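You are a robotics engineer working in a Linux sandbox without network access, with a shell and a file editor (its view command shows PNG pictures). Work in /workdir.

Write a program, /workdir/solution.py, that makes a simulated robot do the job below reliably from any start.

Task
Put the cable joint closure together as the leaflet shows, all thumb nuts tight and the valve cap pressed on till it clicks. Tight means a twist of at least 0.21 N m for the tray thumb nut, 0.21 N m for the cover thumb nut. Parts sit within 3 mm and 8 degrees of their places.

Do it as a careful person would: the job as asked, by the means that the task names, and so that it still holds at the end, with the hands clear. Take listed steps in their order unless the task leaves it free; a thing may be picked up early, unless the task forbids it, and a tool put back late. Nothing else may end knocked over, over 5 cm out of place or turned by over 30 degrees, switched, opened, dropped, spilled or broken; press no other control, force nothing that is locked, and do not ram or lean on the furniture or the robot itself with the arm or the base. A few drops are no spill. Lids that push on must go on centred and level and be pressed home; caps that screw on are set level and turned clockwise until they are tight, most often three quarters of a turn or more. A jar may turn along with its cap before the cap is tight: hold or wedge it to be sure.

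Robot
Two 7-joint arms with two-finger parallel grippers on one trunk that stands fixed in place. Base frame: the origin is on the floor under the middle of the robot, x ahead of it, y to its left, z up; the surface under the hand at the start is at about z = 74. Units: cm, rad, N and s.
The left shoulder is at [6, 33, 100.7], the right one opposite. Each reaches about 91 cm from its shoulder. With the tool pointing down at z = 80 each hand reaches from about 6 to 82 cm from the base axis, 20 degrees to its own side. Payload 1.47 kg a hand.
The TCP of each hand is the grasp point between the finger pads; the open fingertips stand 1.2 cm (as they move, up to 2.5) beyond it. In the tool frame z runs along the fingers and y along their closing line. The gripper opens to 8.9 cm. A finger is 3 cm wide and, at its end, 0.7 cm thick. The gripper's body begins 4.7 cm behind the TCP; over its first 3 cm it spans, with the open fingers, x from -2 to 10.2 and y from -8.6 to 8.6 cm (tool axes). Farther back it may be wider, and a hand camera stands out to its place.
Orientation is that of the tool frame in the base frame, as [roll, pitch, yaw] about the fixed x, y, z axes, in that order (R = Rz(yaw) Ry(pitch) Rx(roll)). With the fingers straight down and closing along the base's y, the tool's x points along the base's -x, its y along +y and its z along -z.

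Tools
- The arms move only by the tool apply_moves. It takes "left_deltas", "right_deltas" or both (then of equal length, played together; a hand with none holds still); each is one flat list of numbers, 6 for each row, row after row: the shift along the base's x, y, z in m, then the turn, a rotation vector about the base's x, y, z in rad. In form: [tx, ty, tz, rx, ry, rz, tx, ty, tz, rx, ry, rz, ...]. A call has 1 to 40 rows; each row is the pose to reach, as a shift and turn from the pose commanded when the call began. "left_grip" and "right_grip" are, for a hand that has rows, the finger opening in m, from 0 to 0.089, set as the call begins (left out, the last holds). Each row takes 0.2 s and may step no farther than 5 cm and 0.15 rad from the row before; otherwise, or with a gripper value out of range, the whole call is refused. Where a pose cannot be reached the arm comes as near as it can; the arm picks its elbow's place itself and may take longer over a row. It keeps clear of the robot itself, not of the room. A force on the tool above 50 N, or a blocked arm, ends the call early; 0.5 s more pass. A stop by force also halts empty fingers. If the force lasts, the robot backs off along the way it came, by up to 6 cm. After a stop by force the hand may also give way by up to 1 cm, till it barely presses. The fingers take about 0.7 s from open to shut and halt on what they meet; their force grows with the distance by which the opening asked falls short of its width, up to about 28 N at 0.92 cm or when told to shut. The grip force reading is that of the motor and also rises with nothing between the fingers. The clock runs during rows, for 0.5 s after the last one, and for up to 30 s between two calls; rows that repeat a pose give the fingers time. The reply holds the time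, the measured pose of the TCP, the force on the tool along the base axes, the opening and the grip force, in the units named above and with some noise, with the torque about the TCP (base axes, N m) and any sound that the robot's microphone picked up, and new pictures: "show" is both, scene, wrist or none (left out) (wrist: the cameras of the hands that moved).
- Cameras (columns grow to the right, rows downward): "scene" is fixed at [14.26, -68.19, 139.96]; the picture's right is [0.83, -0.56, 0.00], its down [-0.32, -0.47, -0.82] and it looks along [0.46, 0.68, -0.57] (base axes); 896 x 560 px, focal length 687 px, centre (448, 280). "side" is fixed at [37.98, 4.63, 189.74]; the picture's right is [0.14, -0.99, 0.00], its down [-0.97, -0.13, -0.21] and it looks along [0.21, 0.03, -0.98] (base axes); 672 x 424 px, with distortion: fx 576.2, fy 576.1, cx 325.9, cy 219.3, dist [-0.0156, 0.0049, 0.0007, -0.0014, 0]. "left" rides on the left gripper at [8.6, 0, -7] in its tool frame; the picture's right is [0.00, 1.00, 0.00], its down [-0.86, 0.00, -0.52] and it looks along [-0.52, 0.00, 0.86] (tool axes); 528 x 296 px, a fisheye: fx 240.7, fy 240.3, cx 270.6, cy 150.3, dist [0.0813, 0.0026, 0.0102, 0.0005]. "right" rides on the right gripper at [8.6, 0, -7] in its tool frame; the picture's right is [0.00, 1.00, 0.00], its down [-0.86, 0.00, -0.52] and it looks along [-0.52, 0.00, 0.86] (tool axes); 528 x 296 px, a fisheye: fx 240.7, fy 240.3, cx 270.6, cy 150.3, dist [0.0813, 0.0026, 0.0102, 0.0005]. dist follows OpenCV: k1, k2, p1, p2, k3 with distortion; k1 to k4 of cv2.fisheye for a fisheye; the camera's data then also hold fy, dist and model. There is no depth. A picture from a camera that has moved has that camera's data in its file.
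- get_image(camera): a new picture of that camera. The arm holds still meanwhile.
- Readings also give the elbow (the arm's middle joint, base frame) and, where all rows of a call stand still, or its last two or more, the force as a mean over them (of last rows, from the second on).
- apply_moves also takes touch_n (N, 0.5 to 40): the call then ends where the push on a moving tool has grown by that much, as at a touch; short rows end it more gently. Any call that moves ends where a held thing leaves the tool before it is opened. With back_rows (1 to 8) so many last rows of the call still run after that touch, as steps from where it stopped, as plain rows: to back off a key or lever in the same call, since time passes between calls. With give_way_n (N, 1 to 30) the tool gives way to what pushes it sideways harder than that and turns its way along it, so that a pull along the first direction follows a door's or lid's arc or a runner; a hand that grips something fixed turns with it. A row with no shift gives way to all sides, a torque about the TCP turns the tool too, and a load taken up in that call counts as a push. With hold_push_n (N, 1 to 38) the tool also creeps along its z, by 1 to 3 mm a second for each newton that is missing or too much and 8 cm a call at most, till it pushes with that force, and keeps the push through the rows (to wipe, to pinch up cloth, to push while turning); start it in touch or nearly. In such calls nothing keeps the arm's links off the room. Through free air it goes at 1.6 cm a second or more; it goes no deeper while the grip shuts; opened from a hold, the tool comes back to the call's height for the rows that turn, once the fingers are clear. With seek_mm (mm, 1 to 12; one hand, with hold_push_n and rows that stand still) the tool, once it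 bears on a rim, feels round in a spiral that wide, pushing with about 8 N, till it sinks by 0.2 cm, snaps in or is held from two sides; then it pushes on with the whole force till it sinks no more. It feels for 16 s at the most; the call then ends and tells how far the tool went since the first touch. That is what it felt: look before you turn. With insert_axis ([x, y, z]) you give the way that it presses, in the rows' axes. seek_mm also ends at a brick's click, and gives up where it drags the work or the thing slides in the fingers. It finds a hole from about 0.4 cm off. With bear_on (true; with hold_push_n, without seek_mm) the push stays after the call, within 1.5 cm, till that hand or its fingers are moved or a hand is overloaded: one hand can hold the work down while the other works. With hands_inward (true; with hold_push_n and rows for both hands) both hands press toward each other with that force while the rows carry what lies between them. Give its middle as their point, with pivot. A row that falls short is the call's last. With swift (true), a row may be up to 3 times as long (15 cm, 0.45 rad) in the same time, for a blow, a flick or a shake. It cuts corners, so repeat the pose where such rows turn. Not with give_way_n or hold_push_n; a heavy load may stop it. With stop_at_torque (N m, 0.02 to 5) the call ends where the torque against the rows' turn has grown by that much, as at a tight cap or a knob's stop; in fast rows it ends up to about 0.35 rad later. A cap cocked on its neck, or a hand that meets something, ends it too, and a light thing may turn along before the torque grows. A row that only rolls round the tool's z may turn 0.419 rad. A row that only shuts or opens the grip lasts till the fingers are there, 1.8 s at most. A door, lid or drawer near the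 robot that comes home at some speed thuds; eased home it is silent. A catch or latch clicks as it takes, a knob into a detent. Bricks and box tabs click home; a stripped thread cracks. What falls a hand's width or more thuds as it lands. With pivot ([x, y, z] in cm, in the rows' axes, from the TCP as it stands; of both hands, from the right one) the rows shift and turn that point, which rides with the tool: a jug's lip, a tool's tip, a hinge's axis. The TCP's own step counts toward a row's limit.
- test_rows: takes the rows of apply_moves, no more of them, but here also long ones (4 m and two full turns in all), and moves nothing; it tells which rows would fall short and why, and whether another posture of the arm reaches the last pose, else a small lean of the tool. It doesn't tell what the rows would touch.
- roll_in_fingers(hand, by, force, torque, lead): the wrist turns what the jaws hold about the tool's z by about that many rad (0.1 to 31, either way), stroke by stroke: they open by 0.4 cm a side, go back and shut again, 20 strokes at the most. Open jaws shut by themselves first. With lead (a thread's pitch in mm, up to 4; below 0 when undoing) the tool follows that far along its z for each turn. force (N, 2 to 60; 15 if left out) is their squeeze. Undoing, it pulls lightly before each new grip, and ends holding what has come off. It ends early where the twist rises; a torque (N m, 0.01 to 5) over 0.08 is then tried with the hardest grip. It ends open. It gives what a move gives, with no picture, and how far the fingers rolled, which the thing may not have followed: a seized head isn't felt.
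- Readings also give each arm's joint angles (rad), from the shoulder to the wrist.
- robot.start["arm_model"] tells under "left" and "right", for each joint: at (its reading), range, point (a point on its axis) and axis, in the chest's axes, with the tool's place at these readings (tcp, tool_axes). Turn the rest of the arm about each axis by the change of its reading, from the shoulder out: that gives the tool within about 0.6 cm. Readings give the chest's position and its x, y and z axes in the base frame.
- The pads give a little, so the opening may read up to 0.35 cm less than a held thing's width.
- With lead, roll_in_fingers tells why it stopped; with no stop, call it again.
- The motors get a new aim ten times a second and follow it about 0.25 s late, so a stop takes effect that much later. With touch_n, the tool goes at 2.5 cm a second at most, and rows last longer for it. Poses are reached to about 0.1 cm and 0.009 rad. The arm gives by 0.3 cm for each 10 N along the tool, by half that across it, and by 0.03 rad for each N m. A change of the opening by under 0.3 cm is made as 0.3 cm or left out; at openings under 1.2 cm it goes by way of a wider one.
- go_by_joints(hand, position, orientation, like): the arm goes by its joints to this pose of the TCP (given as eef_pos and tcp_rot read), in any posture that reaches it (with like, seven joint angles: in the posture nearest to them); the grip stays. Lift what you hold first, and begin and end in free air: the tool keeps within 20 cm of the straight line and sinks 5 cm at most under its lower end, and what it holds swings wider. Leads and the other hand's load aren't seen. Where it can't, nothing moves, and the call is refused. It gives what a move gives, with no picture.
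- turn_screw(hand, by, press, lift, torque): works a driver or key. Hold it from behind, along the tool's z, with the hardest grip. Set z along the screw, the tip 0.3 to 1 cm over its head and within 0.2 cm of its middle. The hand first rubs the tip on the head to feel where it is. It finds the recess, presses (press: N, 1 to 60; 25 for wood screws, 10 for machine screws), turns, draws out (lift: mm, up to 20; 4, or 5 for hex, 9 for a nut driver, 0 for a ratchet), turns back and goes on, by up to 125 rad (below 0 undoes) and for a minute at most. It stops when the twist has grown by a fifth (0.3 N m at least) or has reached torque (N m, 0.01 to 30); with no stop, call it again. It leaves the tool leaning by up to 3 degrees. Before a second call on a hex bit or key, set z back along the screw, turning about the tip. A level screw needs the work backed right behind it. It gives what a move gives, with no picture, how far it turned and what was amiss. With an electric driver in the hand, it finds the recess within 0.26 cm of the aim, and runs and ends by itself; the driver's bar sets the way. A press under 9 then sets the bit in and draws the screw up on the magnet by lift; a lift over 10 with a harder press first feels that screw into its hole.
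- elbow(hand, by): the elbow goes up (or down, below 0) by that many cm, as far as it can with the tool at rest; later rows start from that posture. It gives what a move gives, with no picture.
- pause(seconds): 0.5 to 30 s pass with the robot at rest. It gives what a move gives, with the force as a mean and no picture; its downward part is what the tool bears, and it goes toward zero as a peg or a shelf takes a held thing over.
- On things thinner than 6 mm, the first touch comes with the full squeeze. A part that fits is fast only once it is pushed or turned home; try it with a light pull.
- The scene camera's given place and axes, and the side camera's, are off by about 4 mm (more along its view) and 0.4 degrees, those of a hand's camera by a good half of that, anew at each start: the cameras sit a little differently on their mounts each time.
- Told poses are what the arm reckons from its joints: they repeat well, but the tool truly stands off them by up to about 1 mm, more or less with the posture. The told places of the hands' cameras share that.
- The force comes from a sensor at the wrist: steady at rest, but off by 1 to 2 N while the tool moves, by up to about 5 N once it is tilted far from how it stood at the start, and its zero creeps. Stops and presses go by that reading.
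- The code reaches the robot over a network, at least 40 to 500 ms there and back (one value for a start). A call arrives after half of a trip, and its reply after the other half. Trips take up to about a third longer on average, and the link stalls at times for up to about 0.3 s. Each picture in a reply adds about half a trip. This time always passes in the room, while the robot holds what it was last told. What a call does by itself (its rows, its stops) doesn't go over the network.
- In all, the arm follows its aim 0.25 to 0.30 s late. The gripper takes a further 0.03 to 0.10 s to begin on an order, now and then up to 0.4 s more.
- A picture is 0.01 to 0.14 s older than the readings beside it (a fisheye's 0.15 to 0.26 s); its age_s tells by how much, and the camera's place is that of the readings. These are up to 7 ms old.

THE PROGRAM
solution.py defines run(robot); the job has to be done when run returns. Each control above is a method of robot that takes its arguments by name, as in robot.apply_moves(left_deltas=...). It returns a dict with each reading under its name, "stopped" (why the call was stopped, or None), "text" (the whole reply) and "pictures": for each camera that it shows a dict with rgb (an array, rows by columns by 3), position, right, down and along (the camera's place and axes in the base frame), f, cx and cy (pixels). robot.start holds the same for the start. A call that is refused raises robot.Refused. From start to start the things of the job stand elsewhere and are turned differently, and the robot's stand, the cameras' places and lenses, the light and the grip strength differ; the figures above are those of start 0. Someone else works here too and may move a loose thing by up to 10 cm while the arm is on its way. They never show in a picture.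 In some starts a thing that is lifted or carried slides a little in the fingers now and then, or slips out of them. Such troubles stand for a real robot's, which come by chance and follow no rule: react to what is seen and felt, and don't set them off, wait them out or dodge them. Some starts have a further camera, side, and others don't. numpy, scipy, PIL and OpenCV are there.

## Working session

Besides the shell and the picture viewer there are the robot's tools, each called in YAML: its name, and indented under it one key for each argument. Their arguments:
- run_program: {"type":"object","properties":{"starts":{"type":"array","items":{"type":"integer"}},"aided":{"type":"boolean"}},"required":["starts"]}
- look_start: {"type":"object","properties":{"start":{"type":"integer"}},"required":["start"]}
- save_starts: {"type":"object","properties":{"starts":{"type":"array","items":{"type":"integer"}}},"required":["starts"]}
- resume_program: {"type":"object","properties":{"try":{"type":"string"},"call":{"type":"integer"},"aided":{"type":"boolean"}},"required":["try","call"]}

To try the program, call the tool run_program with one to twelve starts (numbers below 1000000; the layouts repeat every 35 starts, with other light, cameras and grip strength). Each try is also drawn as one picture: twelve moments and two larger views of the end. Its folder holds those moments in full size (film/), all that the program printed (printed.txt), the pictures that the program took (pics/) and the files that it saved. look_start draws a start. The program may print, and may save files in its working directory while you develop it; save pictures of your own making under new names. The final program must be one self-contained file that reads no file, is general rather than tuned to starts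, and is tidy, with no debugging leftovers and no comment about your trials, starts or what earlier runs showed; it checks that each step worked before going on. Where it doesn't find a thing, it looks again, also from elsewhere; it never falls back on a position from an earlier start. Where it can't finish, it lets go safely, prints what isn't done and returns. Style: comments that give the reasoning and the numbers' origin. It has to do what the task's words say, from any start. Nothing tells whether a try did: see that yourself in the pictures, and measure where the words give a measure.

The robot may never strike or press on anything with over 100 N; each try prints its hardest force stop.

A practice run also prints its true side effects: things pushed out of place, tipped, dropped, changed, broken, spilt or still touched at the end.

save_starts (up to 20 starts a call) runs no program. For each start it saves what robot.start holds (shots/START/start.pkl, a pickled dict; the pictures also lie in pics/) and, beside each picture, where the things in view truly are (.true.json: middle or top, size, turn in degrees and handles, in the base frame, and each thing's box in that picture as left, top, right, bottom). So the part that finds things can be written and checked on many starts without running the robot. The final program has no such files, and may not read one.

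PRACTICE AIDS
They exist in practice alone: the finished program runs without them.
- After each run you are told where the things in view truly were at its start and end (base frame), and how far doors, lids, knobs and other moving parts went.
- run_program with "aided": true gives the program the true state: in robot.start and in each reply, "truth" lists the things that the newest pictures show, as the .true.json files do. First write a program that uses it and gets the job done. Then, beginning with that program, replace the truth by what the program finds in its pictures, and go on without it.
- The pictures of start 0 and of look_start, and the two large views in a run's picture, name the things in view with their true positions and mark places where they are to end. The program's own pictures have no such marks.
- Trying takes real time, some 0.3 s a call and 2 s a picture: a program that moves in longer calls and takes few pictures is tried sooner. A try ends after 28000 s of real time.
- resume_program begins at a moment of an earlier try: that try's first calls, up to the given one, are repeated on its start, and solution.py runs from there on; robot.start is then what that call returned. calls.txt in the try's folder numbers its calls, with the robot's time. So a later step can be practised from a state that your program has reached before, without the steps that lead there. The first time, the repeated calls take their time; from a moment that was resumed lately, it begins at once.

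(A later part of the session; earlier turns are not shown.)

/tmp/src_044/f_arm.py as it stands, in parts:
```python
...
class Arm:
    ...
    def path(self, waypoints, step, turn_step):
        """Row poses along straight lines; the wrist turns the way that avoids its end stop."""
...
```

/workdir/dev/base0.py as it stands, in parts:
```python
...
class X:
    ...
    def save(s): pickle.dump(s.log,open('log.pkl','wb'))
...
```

```bash
cd /workdir; sed -n 1780,2289p solution.py
```

```text
        first_views, parts = self.at_first

        def is_new(spot):
            """Whether this is not something else of the same colour, that lay here all along."""
            points = spot + grid(*[np.linspace(-0.3, 0.3, 4) * shape.radius] * 2, [0])
            then, now = (colour_share(points, shape.colour, *seen).mean()
                         for seen in ((first_views, parts), (views, blockers)))
            return then < 0.6 * now or clearance(spot[None], alike(shape.colour, parts)) < 1.5

        spots = likely_spots(shape, views, blockers, area, TABLE + np.arange(0.8, 12, 0.8))
        found = [fit_fallen(shape, spot, views, blockers)
                 for spot in itertools.islice(filter(is_new, spots), 6)]
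        upright = search_bench(shape, TABLE + thing.kind.stand, views, blockers, area)
        # As a last resort it may have stood there all along, and have been overlooked.
        found += [fit for fit in upright if area is AREA or is_new(carry(fit[1], shape.heart))]
        poses = distinct(shape, found, alike(shape.colour, blockers), 0.35)
        # Neither a fall nor someone's hand is likely to have taken it much farther than 10 cm.
        return sorted(poses, key=lambda pose: gap(pose, thing.pose) > 13)


def surroundings(pose):
    """The area in which a thing ends up that is moved by 10 cm, or falls and bounces."""
    return np.clip(pose[:2, 3] + [(-21, -21), (21, 21)], *AREA)


# ------------------------------------------------------------------------------------------------
# Fitting one part
# ------------------------------------------------------------------------------------------------

PITCH = 0.1     # the studs are M6


class Step:
    """Takes one part to its seat, and deals with what goes wrong on the way."""

    def __init__(self, bench, kind, seat):
        self.bench, self.kind, self.seat = bench, kind, seat
        self.thing = self.plan = None
        self.lost = False   # whether the part has to be looked for
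        self.failed = []    # tool poses at which taking the part did not work
        self.lain = []      # poses from which the part could not be fitted
        self.strokes = 0    # how often it, or the shell beside it, has been pushed along
        self.tare = 0.0     # what the wrist's sensor read before the part was taken
        self.sounds = ""    # the replies to all presses since it was put on its seat
        self.fast = False   # whether it was left pressed or screwed home, as far as could be felt

    @property
    def arm(self):
        return self.plan.arm

    @property
    def holding(self):
        return self.plan is not None and self.arm.holding

    @property
    def target(self):
        return self.bench.shell.pose @ self.seat

    @property
    def held(self):
        """Where the part is while it is in the fingers."""
        return self.arm.pose @ inverse(self.plan.grasp)

    @property
    def height(self):
        """How far the held part is above its seat."""
        return self.held[2, 3] - self.target[2, 3]

    def over_seat(self, pose):
        """Whether a pose is in or right above the seat; a nut may also lie right below its own."""
        return gap(pose, self.target) < 0.9 and pose[2, 3] > self.target[2, 3] - 2

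    def run(self):
        loose = [thing for thing in self.bench.all(self.kind) if thing.seat is None]
        if not loose:
            raise Setback("no %s is to be seen" % self.kind.name)
        self.thing = min(loose, key=lambda thing: self.plan_for(thing, thing.pose)[0])
        self.persevere()
        self.thing.seat, self.thing.pose = self.seat, self.target

    def persevere(self):
        """Make attempts until one succeeds; else leave the part on the bench and give up."""
        patience, failure = 21, Setback
        while patience > 0:
            patience -= 1
            try:
                if self.attempt():
                    return
            except self.bench.troubles as trouble:
                print("%s: %s" % (self.kind.name, trouble))
                if isinstance(trouble, Slipped):
                    self.arm.load, self.lost, self.thing.pose = None, True, self.held
                    with suppress(*self.bench.troubles):    # lest the fingers hold something else
                        self.arm.grip(self.plan.width + 2 * SCANT)
                if isinstance(trouble, (Bumped, Astray)):
                    patience -= 6   # three knocks, or three searches in vain, are enough
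                failure = Astray if isinstance(trouble, Astray) else Setback
        for let_go in (self.put_aside, self.release):
            if self.holding:
                with suppress(*self.bench.troubles):
                    let_go()
        raise failure("the %s would not go to its place" % self.kind.name)

    def attempt(self):
        """One pick and one place; returns whether the part is now fitted."""
        if self.holding:
            self.put_aside()
        if self.lost:
            self.look_again()
            # That was a look from three sides, which outweighs the single one after letting go.
            if self.fast and self.in_place(self.thing.pose, 0.25):
                return True
        self.fast, plan = False, self.plan_for(self.thing, self.thing.pose)[1]
        if self.strokes < 6 and self.hemmed_in(plan) and (self.shove() or self.uncover()):
            return False
        self.approach(plan)
        self.take()
        if not self.plan.fits:
            self.lain.append(self.thing.pose)
            # What is turned over may topple as it is let go, so it gets a good look afterwards.
            self.lost = tilt(self.thing.pose) > 0.3
            self.put_down()
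            return False
        if not self.started():
            self.insert()
        felt = self.tighten() if self.kind.twist else self.press()
        # A loose part that is held a little askew lands with one end, and drops home once let go.
        self.fast = felt or not (self.kind.twist or self.kind.push == PUSH_FIT)
        if self.looks_seated(self.release()) and felt:
            return True
        self.lost |= self.fast
        raise Setback("it does not seem to be home")

    def look_again(self):
        """Find the part afresh; and first the shell, if the hand may have pushed that along."""
        if self.failed and self.bench.from_shell(self.failed[-1]) < 5 and self.kind is not COVER:
            with suppress(Setback):
                self.bench.track_work([])
        self.bench.find_again(self.thing)

    def best_of(self, options, thing, pose):
        options = [(cost + staleness(pose @ plan.pick, self.failed)
                    + staleness(plan.goal, self.lain), plan) for cost, plan in options]
        return cheapest(options, pose, solids(self.bench.things, thing))

    def plan_for(self, thing, pose):
        """Cost and plan of the best next move with a thing that lies so."""
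        options = fitting_options(self.bench.arms, self.kind, pose, self.target)
        direct = self.best_of(options, thing, pose)
        return direct if direct[0] < 5 else min(direct, self.plan_aside(thing, pose), key=first)

    def plan_aside(self, thing, pose):
        """Cost and plan of the best move to a free spot; the detour itself costs 2."""
        bench, seat, options = self.bench, self.target, []
        for arm in bench.arms:
            spot, blockers = bench.free_spot(thing, seat, arm), solids(bench.things, thing)
            options += staging_options(arm, bench.arms, self.kind, pose, seat, spot, blockers)
        cost, plan = self.best_of(options, thing, pose)
        return cost + 2, plan

    def hemmed_in(self, plan):
        """Whether even the best grasp has the hand touch something else, or two have failed."""
        if self.kind is COVER or self.over_seat(self.thing.pose):
            return False
        if plan is None:
            return True
        tool, hand = self.thing.pose @ plan.pick, hand_points(plan.width + 2 * plan.air)
        blockers = solids(self.bench.things, self.thing)
        return (hindrance(carry(tool, hand), tool[:3, 2], blockers, 0) > 0
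                or sum(gap(tool, other) < 2 for other in self.failed) > 1)

    def shove(self):
        """Push the part to where it can be taken more easily; returns whether there was a way."""
        bench, thing, shape = self.bench, self.thing, self.kind.shape
        blockers, options = solids(bench.things, thing), []
        for shift, after in shoves(shape, thing.pose, self.target, blockers):
            ways = [way for way in shoving_options(bench.arms, shape, thing.pose, shift, blockers)
                    if np.isfinite(way[0])]
            if ways and bench.on_mat(after):
                onward = self.plan_for(thing, after)[0]
                options += [(cost + onward + staleness(way[1], self.failed), way, shift, after)
                            for cost, *way in ways if np.isfinite(onward)]
        if options:
            _, way, shift, after = min(options, key=first)
            if self.stroke(*way, shift):
                thing.pose = after
        return bool(options)

    def uncover(self):
        """If the part lies under the shell's flange, push the shell off it; returns whether so."""
        shell = self.bench.shell.pose
        x, y, z = carry(inverse(shell) @ self.thing.pose, self.kind.shape.middle)
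        if abs(x) > 14 or z > 3 or not 5.3 < abs(y) < 9:
            return False
        # The fingers come down 0.7 cm beside the flange, and move the shell by 4 cm at the most.
        start = shell @ flat(0, np.sign(y) * 10.2, RIM + 1.5, np.sign(shell[0, 1]) * np.pi / 2)
        arm, shift = self.bench.nearest_arm(start), shell[:3, 1] * (y - np.sign(y) * 10.8)
        self.stroke(arm, start @ DOWN, Arm.shove, shift, force=20)
        return True

    def stroke(self, arm, start, manner, shift, **options):
        """Shove or drag from this pose; returns whether that went as planned."""
        self.lost, self.strokes = True, self.strokes + 1
        self.failed.append(start)
        self.bench.look_from(arm, raised(start, 8), opening=0)
        as_planned = manner(arm, start, shift, **options)
        arm.move(arm.within_reach(raised(arm.aim, 8)), step=2.5)
        return as_planned

    def approach(self, plan):
        """Come up to the part, measuring it from 10 cm and again from just above it."""
        bench, thing = self.bench, self.thing
        just_found, self.lost = self.lost, True
        if plan is None:
            raise Astray("no hand can get at it")
        self.plan, tool = plan, thing.pose @ plan.pick
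        if self.kind is COVER and plan.fits:
            self.hover_until_work_seen()    # once it is held, the cover hides the shell
        self.failed.append(tool)            # until the part is in the fingers
        far = bench.look_from(self.arm, tool @ flat(z=-10), opening=plan.width + 2 * plan.air)
        # A part in a corner may hardly show from here; then the search's measure has to do.
        if bench.track(thing, [far]) or just_found:
            near = self.arm.look(thing.pose @ plan.pick @ flat(z=-3.2), step=2.5, touch_n=6)
            seen = bench.track(thing, [near]) and bench.track(thing, [far, near], NEAR_BENCH)
            if seen or just_found:
                self.lost = False
                return
        raise Setback("it is not where it was")

    def take(self):
        """Bring the fingers round the part and close them."""
        arm, plan, tool = self.arm, self.plan, self.thing.pose @ self.plan.pick
        self.tare = arm.force[2]
        arm.move(tool @ flat(z=-2.7), tool, step=0.5, touch_n=4)
        # The pads give by up to 0.35 cm.  Merely to be stood elsewhere, it may be held less well.
        leeway = 0.3 if plan.fits else 0.6
        if np.linalg.norm(arm.pose[:3, 3] - tool[:3, 3]) < leeway:
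            arm.grip(0)
            narrowest = plan.width if plan.fits else min(self.kind.shape.high - self.kind.shape.low)
            if max(narrowest - 0.4, SHUT) < arm.opening < plan.width + leeway:
                # Closing centres the part between the fingers; along the other axes it stays put.
                plan.grasp = plan.grasp @ frame(carry(inverse(tool), arm.pose[:3, 3]) * (1, 0, 1))
                arm.load = self.kind.shape, inverse(plan.grasp)
                self.failed.pop()
                return
            arm.grip(max(plan.width, arm.opening) + 2 * plan.air)
        self.lost = True
        arm.move(arm.within_reach(tool @ flat(z=-8)))
        raise Setback("the fingers did not close on it")

    def started(self):
        """Whether the held part is in its slot, or on its pins, posts or stud.

        To get this low beside them instead, it would have to be a centimetre or more off.
        """
        return self.over_seat(self.held) and self.height < self.kind.lead - 0.2

    def way_out(self):
        """The least shift that brings the held part out from under the shell's flange."""
        points = carry(self.held, self.kind.shape.points)
        blockers = solids(self.bench.things, self.thing)
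        return min(level_shifts(4, 4), key=lambda shift: (
            hindrance(points + shift, (0, 0, -1), blockers, 0.3) > 1, np.linalg.norm(shift)))

    def lift(self):
        """Lift the part, unless it brings more along: the cover weighs 4 N, the rest under 1 N."""
        arm, start = self.arm, self.arm.aim
        at_work = self.bench.from_shell(self.held) < 2
        if at_work and underside(self.kind.shape, self.held) < TABLE + 0.4:
            start = nudged(start, self.way_out())
        for height in (1.2, 4) if at_work else (4,):
            arm.move(arm.within_reach(raised(start, height)), step=1.5)
            if self.tare - arm.force[2] > (7 if self.kind is COVER else 3):
                with suppress(Slipped):     # as the load is taken off, it feels like a slip
                    arm.move(start, step=1)
                self.failed.append(start)
                self.looks_seated(self.release())
                raise Setback("it is stuck")

    def hover(self):
        """Go to above the part's goal and look."""
        if self.holding and self.arm.pose[2, 3] < CRUISE - 1:
            self.lift()
        tool = self.plan.goal @ self.plan.grasp
        if self.plan.fits and self.kind.shape.radius > 5:
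            # A tray hides the middle of the shell; from 2 cm farther on, two studs show beside it.
            tool[:2, 3] = self.plan.goal[:2, 3] + 2 * tool[:2, 0]
        return self.bench.look_from(self.arm, raised(tool, max(3, CRUISE - tool[2, 3])))

    def follow_work(self, *views):
        """Bring the shell's pose and the goal up to date; returns False if it had to be sought."""
        if self.kind is COVER and gap(self.thing.pose, self.target) < 8:
            return True     # the cover hides it
        relative = inverse(self.bench.shell.pose) @ self.plan.goal
        stayed = self.bench.track_work(views)
        self.plan.goal = self.bench.shell.pose @ relative
        return stayed

    def hover_until_work_seen(self):
        """Measure the work, and the part if it is held, from above its seat; returns the view."""
        for _ in range(3):
            view = self.hover()
            if self.holding and not self.measure_grasp(view):
                raise Setback("it has slid in the fingers")
            if self.follow_work(view):
                return view
        raise Setback("the shell is not where it was")

    def measure_grasp(self, view):
        """Correct the grasp from a view of the held part; returns whether it has stayed put."""
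        arm, shape, held = self.arm, self.kind.shape, self.held
        if arm.opening < SHUT:
            raise Slipped
        if abs(arm.opening - self.plan.width) > 0.6:    # it has swung round
            self.plan.width, self.lost = arm.opening, True
            return False
        # It can slide along the tool's x and z, and turn about its y.  From where the camera
        # is these look much alike, so the fit with all three is used only for a plain slide.
        level, free = (refine(shape, held, [view], [], freedom, (12, 8, 5, 3, 2), arm.pose[:3, :3])
                       for freedom in np.array([(0.2, 0, 0, 0, 0, 0), (0.2, 0.03, 0.2, 0, 0.1, 0)]))
        gain = edge_match(shape, free, [view], []) - edge_match(shape, level, [view], [])
        turned = angle_between(held, free) > 0.14
        steady = gap(level, held) < 0.3 and gain < (0.05 if turned else 0.25)
        self.thing.pose = nudged(held, 0.6 * (level - held)[:3, 3]) if steady else free
        self.plan.grasp = inverse(self.thing.pose) @ arm.pose
        return steady

    def put_aside(self):
        """Stand the held part on a free spot, to take it afresh."""
        bench, plan, blockers = self.bench, self.plan, solids(self.bench.things, self.thing)
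        if not plan.fits:
            bench.clutter = np.vstack([bench.clutter, plan.goal[:3, 3]])    # that spot was no good
        spot = bench.free_spot(self.thing, self.target, self.arm)
        goals = [stood_at(spot, yaw, plan.goal, self.kind, plan)[0] for yaw in CLOCK]
        plan.fits = False
        plan.goal = min(goals, key=lambda goal: self.arm.strain(goal @ plan.grasp)
                        + crowding(goal @ plan.grasp, plan.width + 2 * SNUG, blockers))
        self.put_down()

    def put_down(self):
        self.measure_grasp(self.hover())
        goal, tool = self.plan.goal, self.plan.goal @ self.plan.grasp
        if self.arm.feel(raised(tool, -0.5)) > 1.5 and not self.lost:
            self.lost = True    # if it stops short on the next spot too, it just hangs lower
            raise Setback("something lies where it was to be stood")
        self.release()
        self.thing.pose = raised(goal, TABLE - underside(self.kind.shape, goal))

    def release(self):
        """Open a little, draw the fingers out and look back at the part."""
        arm, self.thing.pose = self.arm, self.held
        arm.grip(self.plan.width + 2 * (SCANT if self.kind is LINK else SNUG))
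        arm.load = None
        return arm.look(arm.within_reach(arm.aim @ flat(z=-7)), step=2.5)

    def insert(self):
        """Lower the part toward its seat, feeling round for the way in if it lands on a rim."""
        arm, kind, self.sounds = self.arm, self.kind, ""
        for again in (False, True):
            if again:
                self.lift()
                self.follow_work()
            view, goal = self.hover_until_work_seen(), self.plan.goal
            if kind is COVER_NUT:
                # The cover has a millimetre of play on the studs, so the stud itself is the mark.
                goal = refine(STUD, goal, [view], solids([self.thing]),
                              np.array([0.1, 0.1, 0, 0, 0, 0]), (3, 2, 1.5))
            tool = goal @ self.plan.grasp
            arm.move(raised(tool, kind.lead + 1.2), raised(tool, kind.lead + 0.8), step=2.5)
            arm.feel(raised(tool, -0.3))
            # A chamfer needs only a steady push.  The search comes last, for if the part
            # is in after all, it drags the shell about.
            for search in ({}, {"seek_mm": 3}):
                if not self.started():
                    arm.push(min(kind.push, 10), **search)
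            if self.started():
                return
        raise Setback("it did not go in")

    def press(self):
        """Push the part home; returns whether it got there, and the cap with a click."""
        arm, push = self.arm, self.kind.push
        for _ in range(6):
            before = self.height
            self.sounds += arm.push(push)["text"]
            # The hand gets well below the seat only if a weak grip slides down the part.
            if before - self.height < 0.1 or self.height < (0.2 if arm.force[2] > 0.75 * push
                                                            else -0.4):
                break
        if self.kind is CAP:
            return "snap" in self.sounds or "click" in self.sounds
        return self.height < 0.3

    def tighten(self):
        """Run the nut down and twist it tight; returns whether the wrist felt enough twist."""
        arm, width = self.arm, self.plan.width
        arm.screw(arm.wound + WRIST_RANGE, step=0.3, hold_push_n=4)     # a push catches the thread
        if not self.started():
            raise Setback("it did not catch the thread")
        place, lowest = arm.pose[:3, 3].copy(), arm.pose[2, 3] - self.height

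        def wind_back(to):
            place[2] = max(place[2], lowest)
            arm.screw(min(arm.wound - to, -0.5), place - arm.aim[:3, 3], opening=width + 1.0)

        # It takes six turns, or seven strokes.  Half the grip is enough, and lets the nut run true.
        for _ in range(14):
            wind_back(WRIST_RANGE)
            stroke = arm.wound + WRIST_RANGE
            place[2] -= PITCH * stroke / (2 * np.pi)
            if arm.screw(stroke, (0, 0, -PITCH * stroke / (2 * np.pi)), opening=width - 0.45,
                         anchored=True, stop_at_torque=0.1)["stopped"]:
                wind_back(1.0)
                if self.twist_tight():
                    return True
            if arm.opening < width - 0.3:
                raise Slipped
        return False

    def twist_tight(self):
        """Turn in small steps with the hardest grip, reading the twist at rest after each.

        It grows by about 0.4 N m a radian and a reading scatters by 0.04 N m, so two readings have
        to be a third above what is asked.  A weak grip slips round the nut before that; then three
        readings that are a tenth above have to do.
        """
        arm, asked = self.arm, self.kind.twist
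        zero, tare, twists = arm.torque[2], arm.force[2], [0, 0]
        for _ in range(30):
            arm.screw(0.07, opening=0, anchored=True)
            twists.append(arm.torque[2] - zero)
            # Its own weight keeps the shell from turning along, so the hand must not bear that.
            if sorted(twists)[-2] > 1.33 * asked or tare - arm.force[2] > 2:
                break
        twists.sort()
        return twists[-2] > 1.33 * asked or twists[-3] > 1.1 * asked

    def looks_seated(self, view):
        """Whether the picture shows the part within the task's 3 mm and 8 degrees of its seat."""
        self.lost = True
        if not self.follow_work(view):
            view = self.bench.look_from(self.arm, self.plan.goal @ self.plan.grasp @ flat(z=-7))
            if not self.follow_work(view):
                return False
        goal, blockers = self.plan.goal, solids(self.bench.things, self.thing)
        # One view tells little about depth, but in its seat the part is free only in height.
        in_seat, as_left = (best_fit(self.kind.shape, [guess], [view], blockers,
                                     np.array([0.05, 0.05, 0.5, 0.01, 0.01, 0.02]))
                            for guess in (goal, self.thing.pose))
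        fit = as_left if as_left[0] > in_seat[0] + 0.1 else in_seat
        score, pose = in_step(self.kind.shape, fit, [view], blockers)
        if score > SEEN:
            self.lost, self.thing.pose = False, pose
        return score > SEEN and self.in_place(pose, 0.3)

    def in_place(self, pose, tolerance):
        goal = self.target
        turn = tilt(pose) if self.kind.shape.is_round else min(
            angle_between(goal, alias) for alias in likenesses(self.kind, pose))
        return np.linalg.norm((pose - goal)[:3, 3]) < tolerance and turn < np.radians(8)


class Removal(Step):
    """Takes a part back out of the shell and leaves it on the mat."""

    plan_for = Step.plan_aside

    def run(self):
        self.thing = self.bench.all(self.kind)[0]
        self.lost, self.thing.seat = self.thing.seat is None, None
        self.persevere()

    def attempt(self):
        super().attempt()
        return self.bench.from_shell(self.thing.pose) > 1


def steps_left(bench):
    return [(kind, seat) for kind, seat in STEPS
            if not any(thing.seat is seat for thing in bench.things)]


def assemble(bench, may_undo=True):
    """Take the leaflet's steps in their order."""
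    for kind, seat in steps_left(bench):
        try:
            Step(bench, kind, seat).run()
        except Astray:
            over_shell = gap(bench.all(kind)[0].pose, bench.shell.pose) < SHELL.shape.radius
            if not (kind is TRAY_NUT and over_shell and may_undo):
                raise
            # The nut fits between the trays and the wall, where it can be neither seen nor taken.
            plates = [step for step in STEPS if step[0].shape.is_plate]
            for step in [*reversed(plates), (kind, seat)]:
                Removal(bench, *step).run()
            assemble(bench, may_undo=False)
            return


def run(robot):
    bench = Bench(robot)
    try:
        bench.survey()
        assemble(bench)
    except bench.troubles as trouble:
        print("Stopped: %s." % trouble)
        print("Not fitted: %s." % ", ".join(kind.name for kind, _ in steps_left(bench)))
    for arm in bench.arms:
        with suppress(*bench.troubles):
            bench.park(arm)
```

```bash
cd /workdir; ls runs/044_start1003/pics | tail -70; sed -n 295,392p runs/044_start1003/calls.txt | tr '\n' ';'
```

```text
502_left.json
502_left.png
503_left.json
503_left.png
504_left.json
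504_left.png
505_left.json
505_left.png
506_left.json
506_left.png
507_left.json
507_left.png
518_left.json
518_left.png
519_left.json
519_left.png
520_left.json
520_left.png
521_left.json
521_left.png
522_left.json
522_left.png
523_left.json
523_left.png
533_left.json
533_left.png
534_left.json
534_left.png
535_left.json
535_left.png
536_left.json
536_left.png
537_left.json
537_left.png
539_left.json
539_left.png
549_left.json
549_left.png
550_left.json
550_left.png
551_left.json
551_left.png
552_left.json
552_left.png
553_left.json
553_left.png
554_left.json
554_left.png
564_left.json
564_left.png
565_left.json
565_left.png
567_left.json
567_left.png
568_left.json
568_left.png
569_left.json
569_left.png
570_left.json
570_left.png
586_left.json
586_left.png
587_left.json
587_left.png
588_left.json
588_left.png
592_left.json
592_left.png
597_left.json
597_left.png
295 938.1 s apply_moves;296 939.4 s apply_moves;297 940.7 s apply_moves;298 942.0 s apply_moves;299 943.3 s apply_moves;300 944.6 s apply_moves;301 946.0 s apply_moves;302 947.4 s apply_moves;303 949.3 s apply_moves;304 954.5 s apply_moves;305 958.7 s apply_moves;306 961.5 s apply_moves;307 962.8 s apply_moves;308 964.3 s apply_moves;309 967.1 s apply_moves;310 968.8 s apply_moves;311 970.7 s apply_moves;312 974.4 s apply_moves;313 978.8 s apply_moves;314 983.4 s apply_moves;315 987.3 s apply_moves;316 992.4 s apply_moves;317 997.0 s apply_moves;318 1001.0 s apply_moves;319 1004.9 s apply_moves;320 1011.0 s apply_moves;321 1015.8 s apply_moves;322 1020.4 s apply_moves;323 1024.3 s apply_moves;324 1029.6 s apply_moves;325 1033.5 s apply_moves;326 1038.4 s apply_moves;327 1041.2 s apply_moves;328 1042.7 s apply_moves;329 1044.0 s apply_moves;330 1045.3 s apply_moves;331 1046.6 s apply_moves;332 1047.9 s apply_moves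;333 1049.2 s apply_moves;334 1050.5 s apply_moves;335 1052.4 s apply_moves;336 1056.6 s apply_moves;337 1060.8 s apply_moves;338 1063.7 s apply_moves;339 1065.2 s apply_moves;340 1066.7 s apply_moves;341 1069.0 s apply_moves;342 1070.8 s apply_moves;343 1072.5 s apply_moves;344 1075.0 s apply_moves;345 1085.0 s apply_moves;346 1088.9 s apply_moves;347 1093.0 s apply_moves;348 1097.1 s apply_moves;349 1101.2 s apply_moves;350 1106.5 s apply_moves;351 1110.7 s apply_moves;352 1115.6 s apply_moves;353 1119.8 s apply_moves;354 1125.2 s apply_moves;355 1129.4 s apply_moves;356 1134.7 s apply_moves;357 1138.8 s apply_moves;358 1143.3 s apply_moves;359 1147.4 s apply_moves;360 1150.3 s apply_moves;361 1152.0 s apply_moves;362 1153.5 s apply_moves;363 1154.8 s apply_moves;364 1156.1 s apply_moves;365 1157.6 s apply_moves;366 1158.9 s apply_moves;367 1160.2 s apply_moves;368 1161.5 s apply_moves;369 1163.6 s apply_moves;370 1165.5 s apply_moves;371 1170.2 s apply_moves;372 1173.7 s apply_moves;373 1177.2 s apply_moves;374 1187.2 s apply_moves;375 1191.5 s apply_moves;376 1194.0 s apply_moves;377 1195.5 s apply_moves;378 1199.0 s apply_moves;379 1203.2 s apply_moves;380 1204.9 s apply_moves;381 1207.1 s apply_moves;382 1208.6 s apply_moves;383 1209.9 s apply_moves;384 1211.2 s apply_moves;385 1213.1 s apply_moves;386 1219.2 s apply_moves;387 1222.5 s apply_moves;388 1226.0 s apply_moves;389 1235.4 s apply_moves;390 1239.7 s apply_moves;391 1242.3 s apply_moves;392 1243.6 s apply_moves;
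```

```bash
cd /workdir; ls runs/044_start1003/pics | grep png | tr '\n' ' '; python3 - <<'E'
from PIL import Image, ImageDraw
import glob,os
fs=sorted(glob.glob('runs/044_start1003/pics/*_left.png'))
fs=[f for f in fs if int(os.path.basename(f)[:3])>=368]
sel=fs[:10]+fs[-14:]
W,H=528,296
m=Image.new('RGB',(W*4,H*6))
for i,f in enumerate(sel):
    im=Image.open(f).convert('RGB'); ImageDraw.Draw(im).text((4,4),os.path.basename(f),fill=(255,0,255))
    m.paste(im,((i%4)*W,(i//4)*H))
m.save('/tmp/m1003.png')
E
```

```text
000_left.png 000_right.png 000_scene.png 000_side.png 004_left.png 005_left.png 007_left.png 008_left.png 011_right.png 013_right.png 014_right.png 016_right.png 017_right.png 019_right.png 022_right.png 026_left.png 028_left.png 029_left.png 031_left.png 033_left.png 034_left.png 036_left.png 037_left.png 039_left.png 040_left.png 041_left.png 046_right.png 049_right.png 050_right.png 052_right.png 053_right.png 054_right.png 056_right.png 057_right.png 060_right.png 061_right.png 066_right.png 073_right.png 076_left.png 077_left.png 082_left.png 088_left.png 089_left.png 090_left.png 095_left.png 101_left.png 103_right.png 105_right.png 109_right.png 115_right.png 116_right.png 117_right.png 122_right.png 128_right.png 129_right.png 130_right.png 135_right.png 140_right.png 141_right.png 143_right.png 147_right.png 153_right.png 154_right.png 155_right.png 157_right.png 158_right.png 160_right.png 161_right.png 166_right.png 171_right.png 172_right.png 173_right.png 178_right.png 180_right.png 181_right.png 182_right.png 183_right.png 186_right.png 187_right.png 188_right.png 189_right.png 191_right.png 192_right.png 193_right.png 194_right.png 199_right.png 204_right.png 205_right.png 206_right.png 211_right.png 216_right.png 217_right.png 218_right.png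 223_right.png 228_right.png 230_left.png 231_left.png 236_left.png 266_left.png 267_left.png 268_left.png 269_left.png 274_left.png 279_left.png 281_right.png 282_right.png 286_right.png 312_right.png 314_left.png 316_left.png 320_left.png 352_left.png 353_left.png 354_left.png 358_left.png 386_left.png 387_left.png 388_left.png 392_left.png 422_left.png 424_left.png 425_left.png 426_left.png 427_left.png 428_left.png 438_left.png 439_left.png 440_left.png 441_left.png 442_left.png 444_left.png 454_left.png 455_left.png 456_left.png 457_left.png 458_left.png 459_left.png 470_left.png 471_left.png 472_left.png 473_left.png 474_left.png 475_left.png 486_left.png 487_left.png 488_left.png 489_left.png 491_left.png 492_left.png 502_left.png 503_left.png 504_left.png 505_left.png 506_left.png 507_left.png 518_left.png 519_left.png 520_left.png 521_left.png 522_left.png 523_left.png 533_left.png 534_left.png 535_left.png 536_left.png 537_left.png 539_left.png 549_left.png 550_left.png 551_left.png 552_left.png 553_left.png 554_left.png 564_left.png 565_left.png 567_left.png 568_left.png 569_left.png 570_left.png 586_left.png 587_left.png 588_left.png 592_left.png 597_left.png 
```

View /tmp/m1003.png

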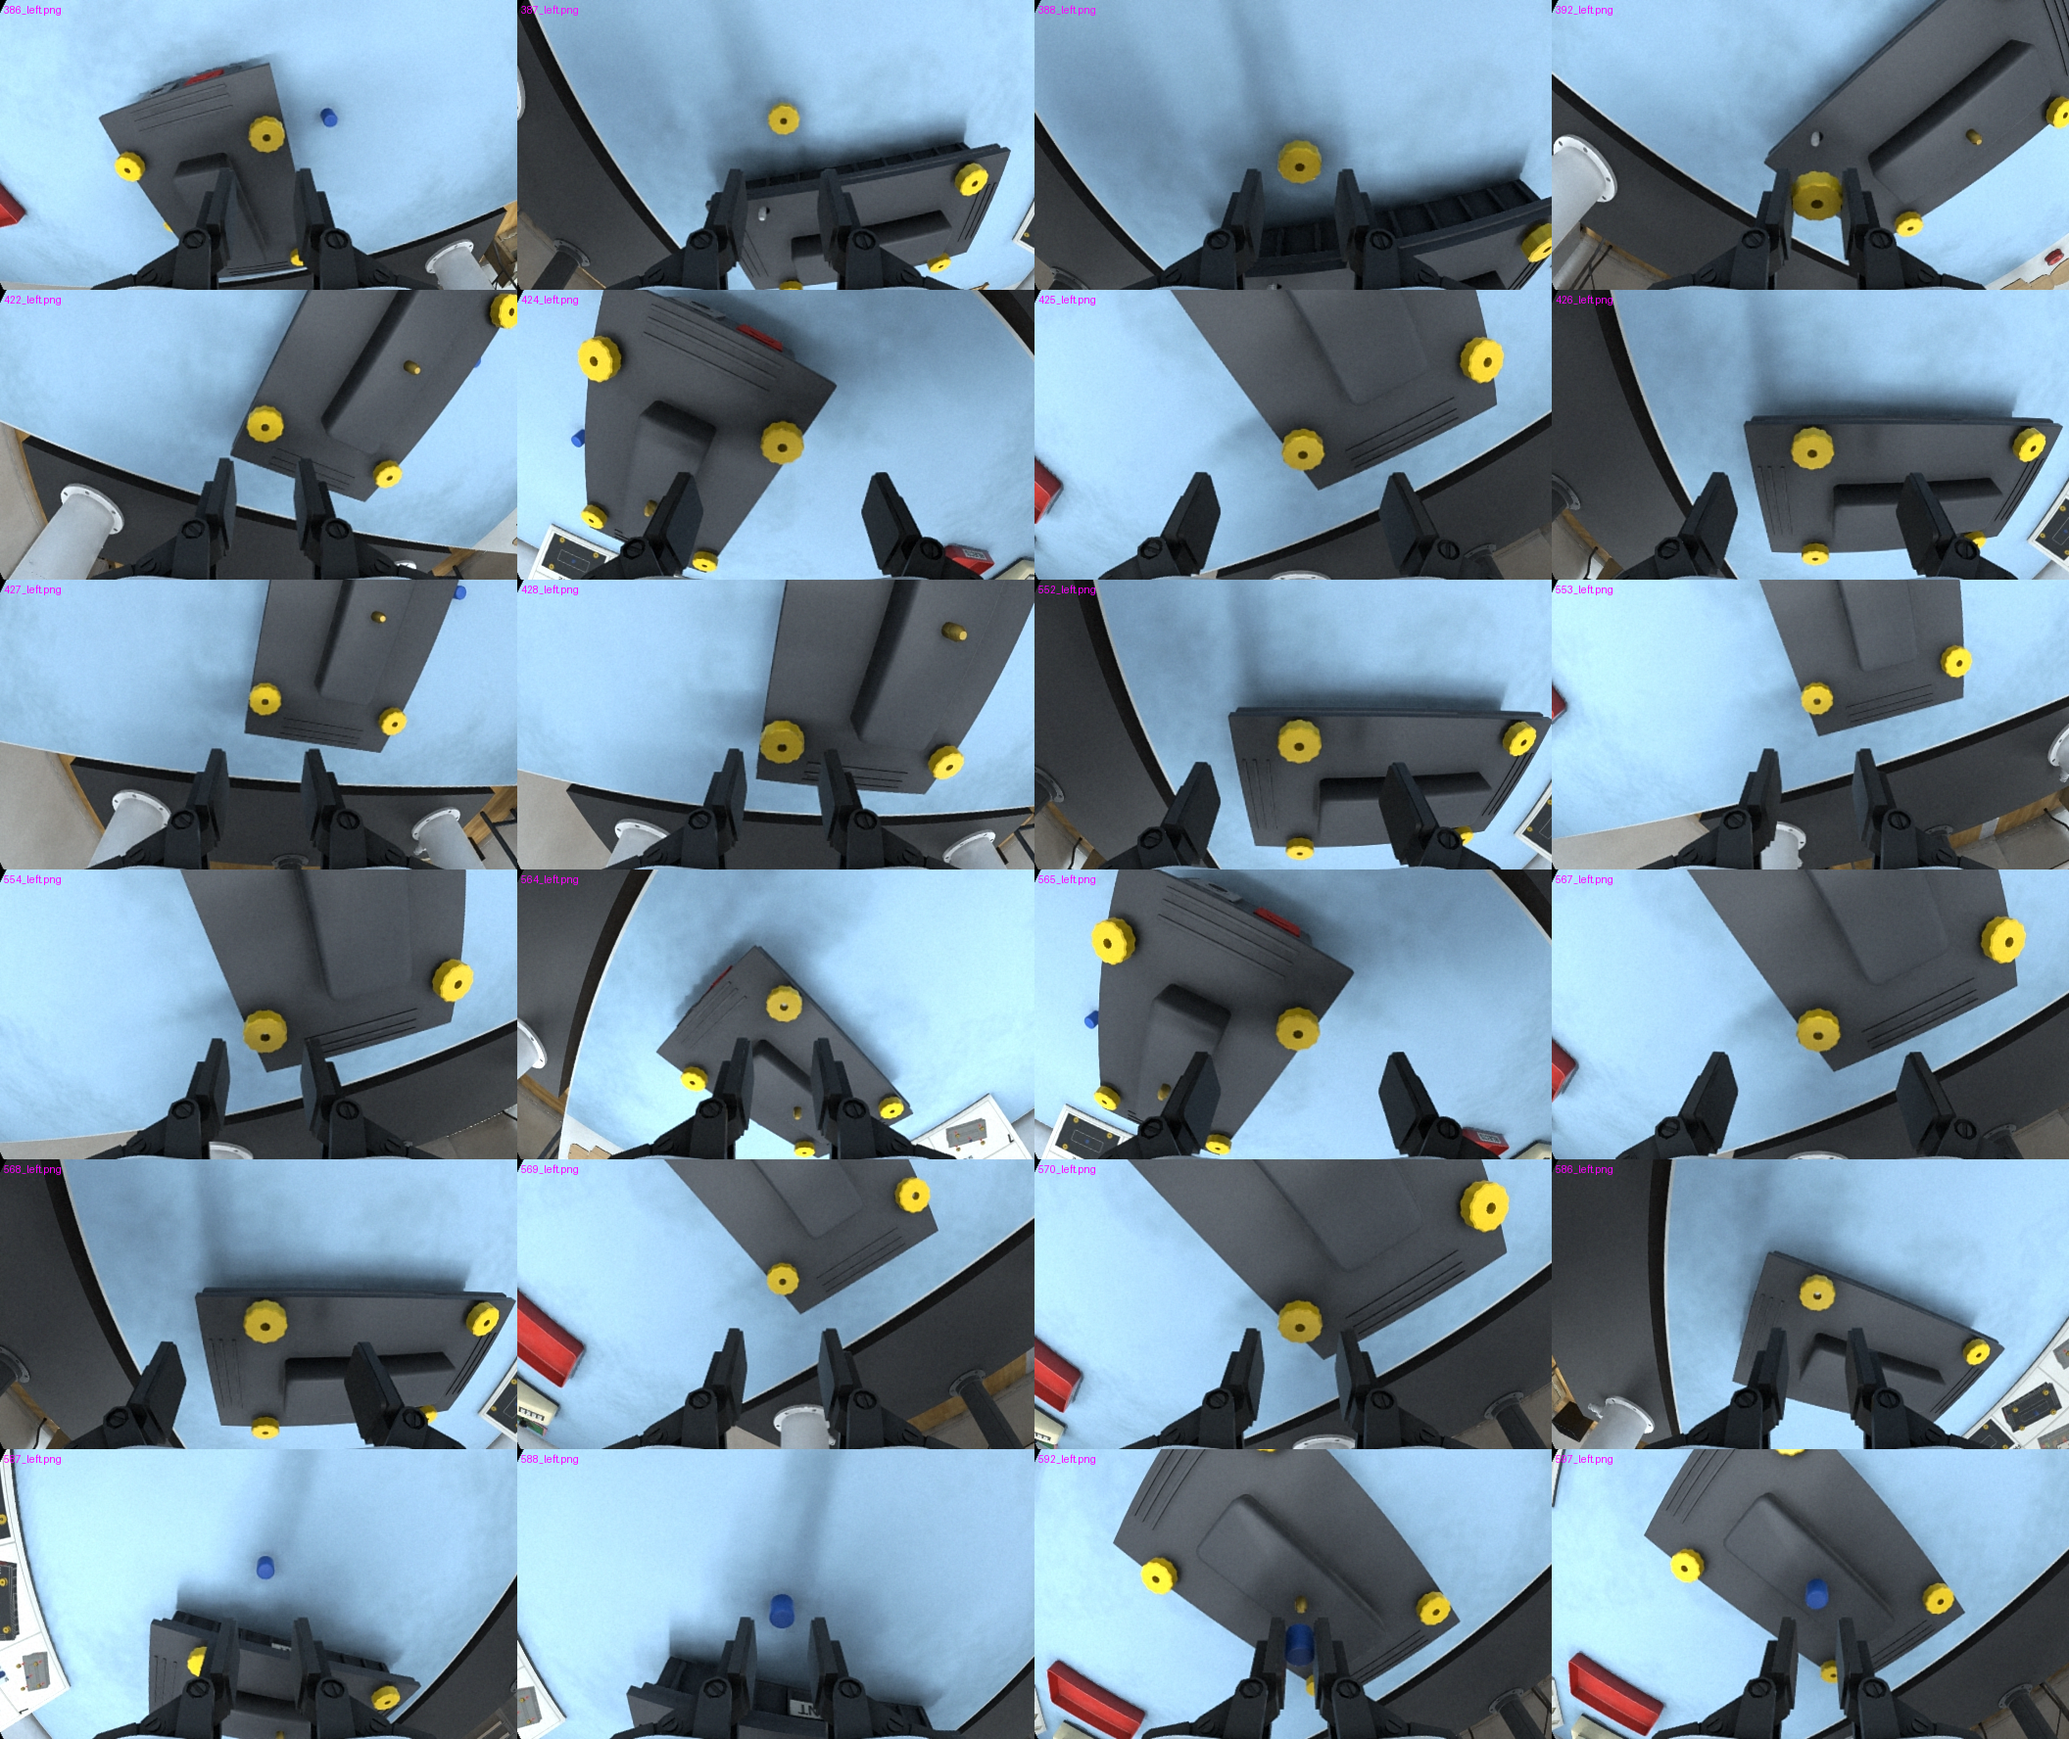

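```bash
cd /workdir; grep -n "^class \|^def \|    def " solution.py | sed -n 1,175p; cat runs/044_start1003/pics/438_left.json; ls; ls src
```

```text
26:def frame(shift=(0, 0, 0), turn=(0, 0, 0)):
34:def flat(x=0.0, y=0.0, z=0.0, yaw=0.0):
38:def inverse(pose):
45:def carry(pose, points):
50:def nudged(pose, shift=(0, 0, 0), turn=(0, 0, 0)):
57:def raised(pose, by):
61:def turn_between(a, b):
66:def angle_between(a, b):
70:def tilt(pose):
75:def gap(a, b):
80:def wrap(angle):
84:def unit(vectors):
88:def first(pair):
92:def grid(*axes):
124:class Shape:
127:    def __init__(self, spacing=1.0, colour="dark", swing=np.pi / 2):
138:    def middle(self):
142:    def radius(self):
146:    def is_round(self):
151:    def is_plate(self):
156:    def colours(self):
160:    def heart(self):
166:    def _edge(self, points, tangents):
170:    def _solid(self, low, high, colour):
174:    def line(self, a, b):
179:    def loop(self, corners, z):
183:    def circle(self, x, y, z, radius, axis=2):
190:    def prism(self, corners, low, high):
196:    def block(self, xs, ys, zs, colour=None):
202:    def box(self, xs, ys, zs, colour=None):
206:    def rod(self, x, y, radius, low, high, colour=None):
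212:    def cylinder(self, x, y, radius, low, high, colour=None):
217:    def face(self, z):
223:    def edges(self, eye):
238:    def _entries(self, eye, points, grown):
243:        def slab(low, high, axis):
248:        def shared(*spans):
262:    def entry(self, eye, points, grown=0.0):
265:    def patches(self, eye):
277:    def box_distance(self, points):
282:    def distance(self, points):
293:def rectangle(xs, ys):
297:def both(half):
307:def shell_shape():
332:def stud_shape():
341:def cover_shape():
351:def seal_shape(colour, lit=None):
371:def cable_seal_shape():
379:def lid_shape(colour="white", height=0.4):
388:def tray_shape(colour):
399:def link_shape():
408:def cartridge_shape():
416:def nut_shape():
427:def cap_shape():
434:def leaflet_shape():
449:class Kind:
508:class Thing:
515:def solids(things, *but):
519:def finger_length(opening):
524:def gripper_shape(opening):
540:class Camera:
543:    def __init__(self, picture, tool):
555:    def pixels(self, points):
562:    def balanced(self, rgb):
564:        def scaled(mat):
576:class View:
579:    def __init__(self, rgb, camera, tool, opening):
594:    def pose(self):
597:    def eye(self, pose):
601:    def pixels(self, points):
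604:    def shows(self, pixels, margin=3):
608:    def unhidden(self, points, blockers):
624:    def coloured(self, points, colours):
631:def sample(image, pixels):
637:def visible_edges(view, shape, pose, blockers):
657:def nearest_edges(view, pixels, normals, reach):
689:def fit_edges(shape, views, blockers, model, freedom, reaches):
720:def refine(shape, pose, views, blockers, freedom, reaches=(5, 3, 2, 1.5), axes=np.eye(3)):
724:    def model(values, view):
731:def calibrate(camera, shape, pose, views):
733:    def model(values, view):
737:        def project(points):
750:def colour_match(shape, pose, views, blockers, shifts=np.zeros((1, 3))):
768:def edge_match(shape, pose, views, blockers, par=0.0):
780:def quality(shape, pose, views, blockers):
786:def footing(shape, pose, blockers):
791:def credibility(shape, pose, views, blockers):
799:def vividness(shape, pose, views, blockers):
812:def best_views(views, shape, pose, count=4):
820:def alike(colour, blockers):
825:def colour_share(points, colour, views, blockers):
837:def likely_spots(shape, views, blockers, area, heights):
857:def clearance(points, blockers):
868:def hindrance(points, way, blockers, grown):
880:def level_shifts(half, steps=5):
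884:def best_fit(shape, guesses, views, blockers, freedom):
891:def by_colour(shape, guesses, shifts, views, blockers, count):
899:def in_step(shape, fit, views, blockers):
910:def follow(shape, pose, views, blockers, freedom=ON_BENCH):
923:def distinct(shape, found, blockers, least):
933:def search_bench(shape, base, views, blockers, area, count=1):
951:def fit_fallen(shape, spot, views, blockers, hints=()):
964:    def fitted(guess):
971:    def with_marks(fit):
992:def rolled(shape, pose, quarters):
997:def underside(shape, pose):
1001:def landed(shape, pose, blockers):
1008:def settled(shape, pose, blockers):
1031:class Setback(Exception):
1035:class Slipped(Setback):
1038:    def __init__(self):
1042:class FellShort(Setback):
1046:class Bumped(Setback):
1050:class Astray(Setback):
1054:def lean_and_yaw(tool):
1061:class Arm:
1064:    def __init__(self, robot, hand):
1076:    def holding(self):
1079:    def read(self, reply):
1091:    def view(self, reply):
1094:    def bearing(self, tool):
1098:    def slack(self, tool):
1107:    def outward(self, pose):
1111:    def winding(self, tool):
1115:    def strain(self, tool):
1130:    def within_reach(self, tool):
1137:    def path(self, waypoints, step, turn_step):
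1156:    def play(self, rows, opening=None, anchored=False, **options):
1187:    def move(self, *waypoints, step=4.5, **options):
1191:    def feel(self, goal, force=4.0, step=0.45):
1196:    def push(self, force, **options):
1200:    def shove(self, start, shift, force=4.0):
1208:    def drag(self, start, shift):
1215:    def grip(self, opening):
1218:    def look(self, *waypoints, **options):
1225:    def screw(self, angle, shift=(0, 0, 0), step=0.41, **options):
1231:    def straighten(self):
1239:    def unfold(self):
1264:class Plan:
1275:def hand_points(opening):
1285:def crowding(tool, opening, blockers):
1297:def way_in(tool, width, blockers):
1308:def holds(kind):
1324:def grasps(kind, pose, anyhow=False):
1354:def snatches(shape, pose, seat):
1372:def looseness(kind, grasp, width):
1380:def likenesses(kind, pose):
1385:def staleness(pose, earlier):
1390:def cheapest(options, pose, blockers):
1405:def fitting_options(arms, kind, pose, seat):
1417:def stood_at(spot, yaw, way_up, kind, plan):
1426:def ways_up(kind, grasp):
1440:def righting_cost(arms, spot, yaw, blockers):
1446:def staging_options(arm, arms, kind, pose, seat, spot, blockers):
1471:def shoves(shape, pose, seat, blockers):
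1492:def shoving_options(arms, shape, pose, shift, blockers):
1527:class Bench:
1530:    def __init__(self, robot):
1540:    def all(self, kind):
1544:    def shell(self):
1547:    def park(self, arm):
1552:    def route(self, arm, goal):
1561:        def bent(back):
1565:        def cost(waypoints):
1572:    def travel(self, arm, goal, go, **options):
1583:    def look_from(self, arm, tool, **options):
1590:    def look_down(self, arm, x, y, height):
1600:    def look_around(self, pose):
1606:    def look_closely(self, thing, pose):
1620:    def sweep(self, second=False):
1628:    def circle_shell(self):
1638:    def calibrate(self, views):
1658:    def gather(self, views, kinds, least):
1668:    def survey(self):
1693:    def room(self, points, *but):
{"position": [30.57, 16.94, 97.89], "right": [0.6112, 0.791, -0.0235], "down": [0.6944, -0.5219, 0.4954], "along": [0.3797, -0.3191, -0.8684], "f": 240.7, "cx": 270.6, "cy": 150.3, "fy": 240.3, "dist": [0.0813, 0.0026, 0.0102, 0.0005], "model": "fisheye", "age_s": 0.176}build.py
cands.py
cases
chk.py
dev
dr.py
ev.sh
gc
gt.sh
lay.py
mock.py
mont.py
moved.py
old
pics
plan.py
r2.sh
replan.py
resurvey.py
rough.py
routes.py
runs
shots
show.py
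showcase.py
slips.py
sm.py
solution.py
src
start0
sum.sh
survchk.py
tr.sh
tw.py
v
a_geo.py
b_shape.py
c_parts.py
d_view.py
e_find.py
f_arm.py
g_plan.py
h_job.py
```

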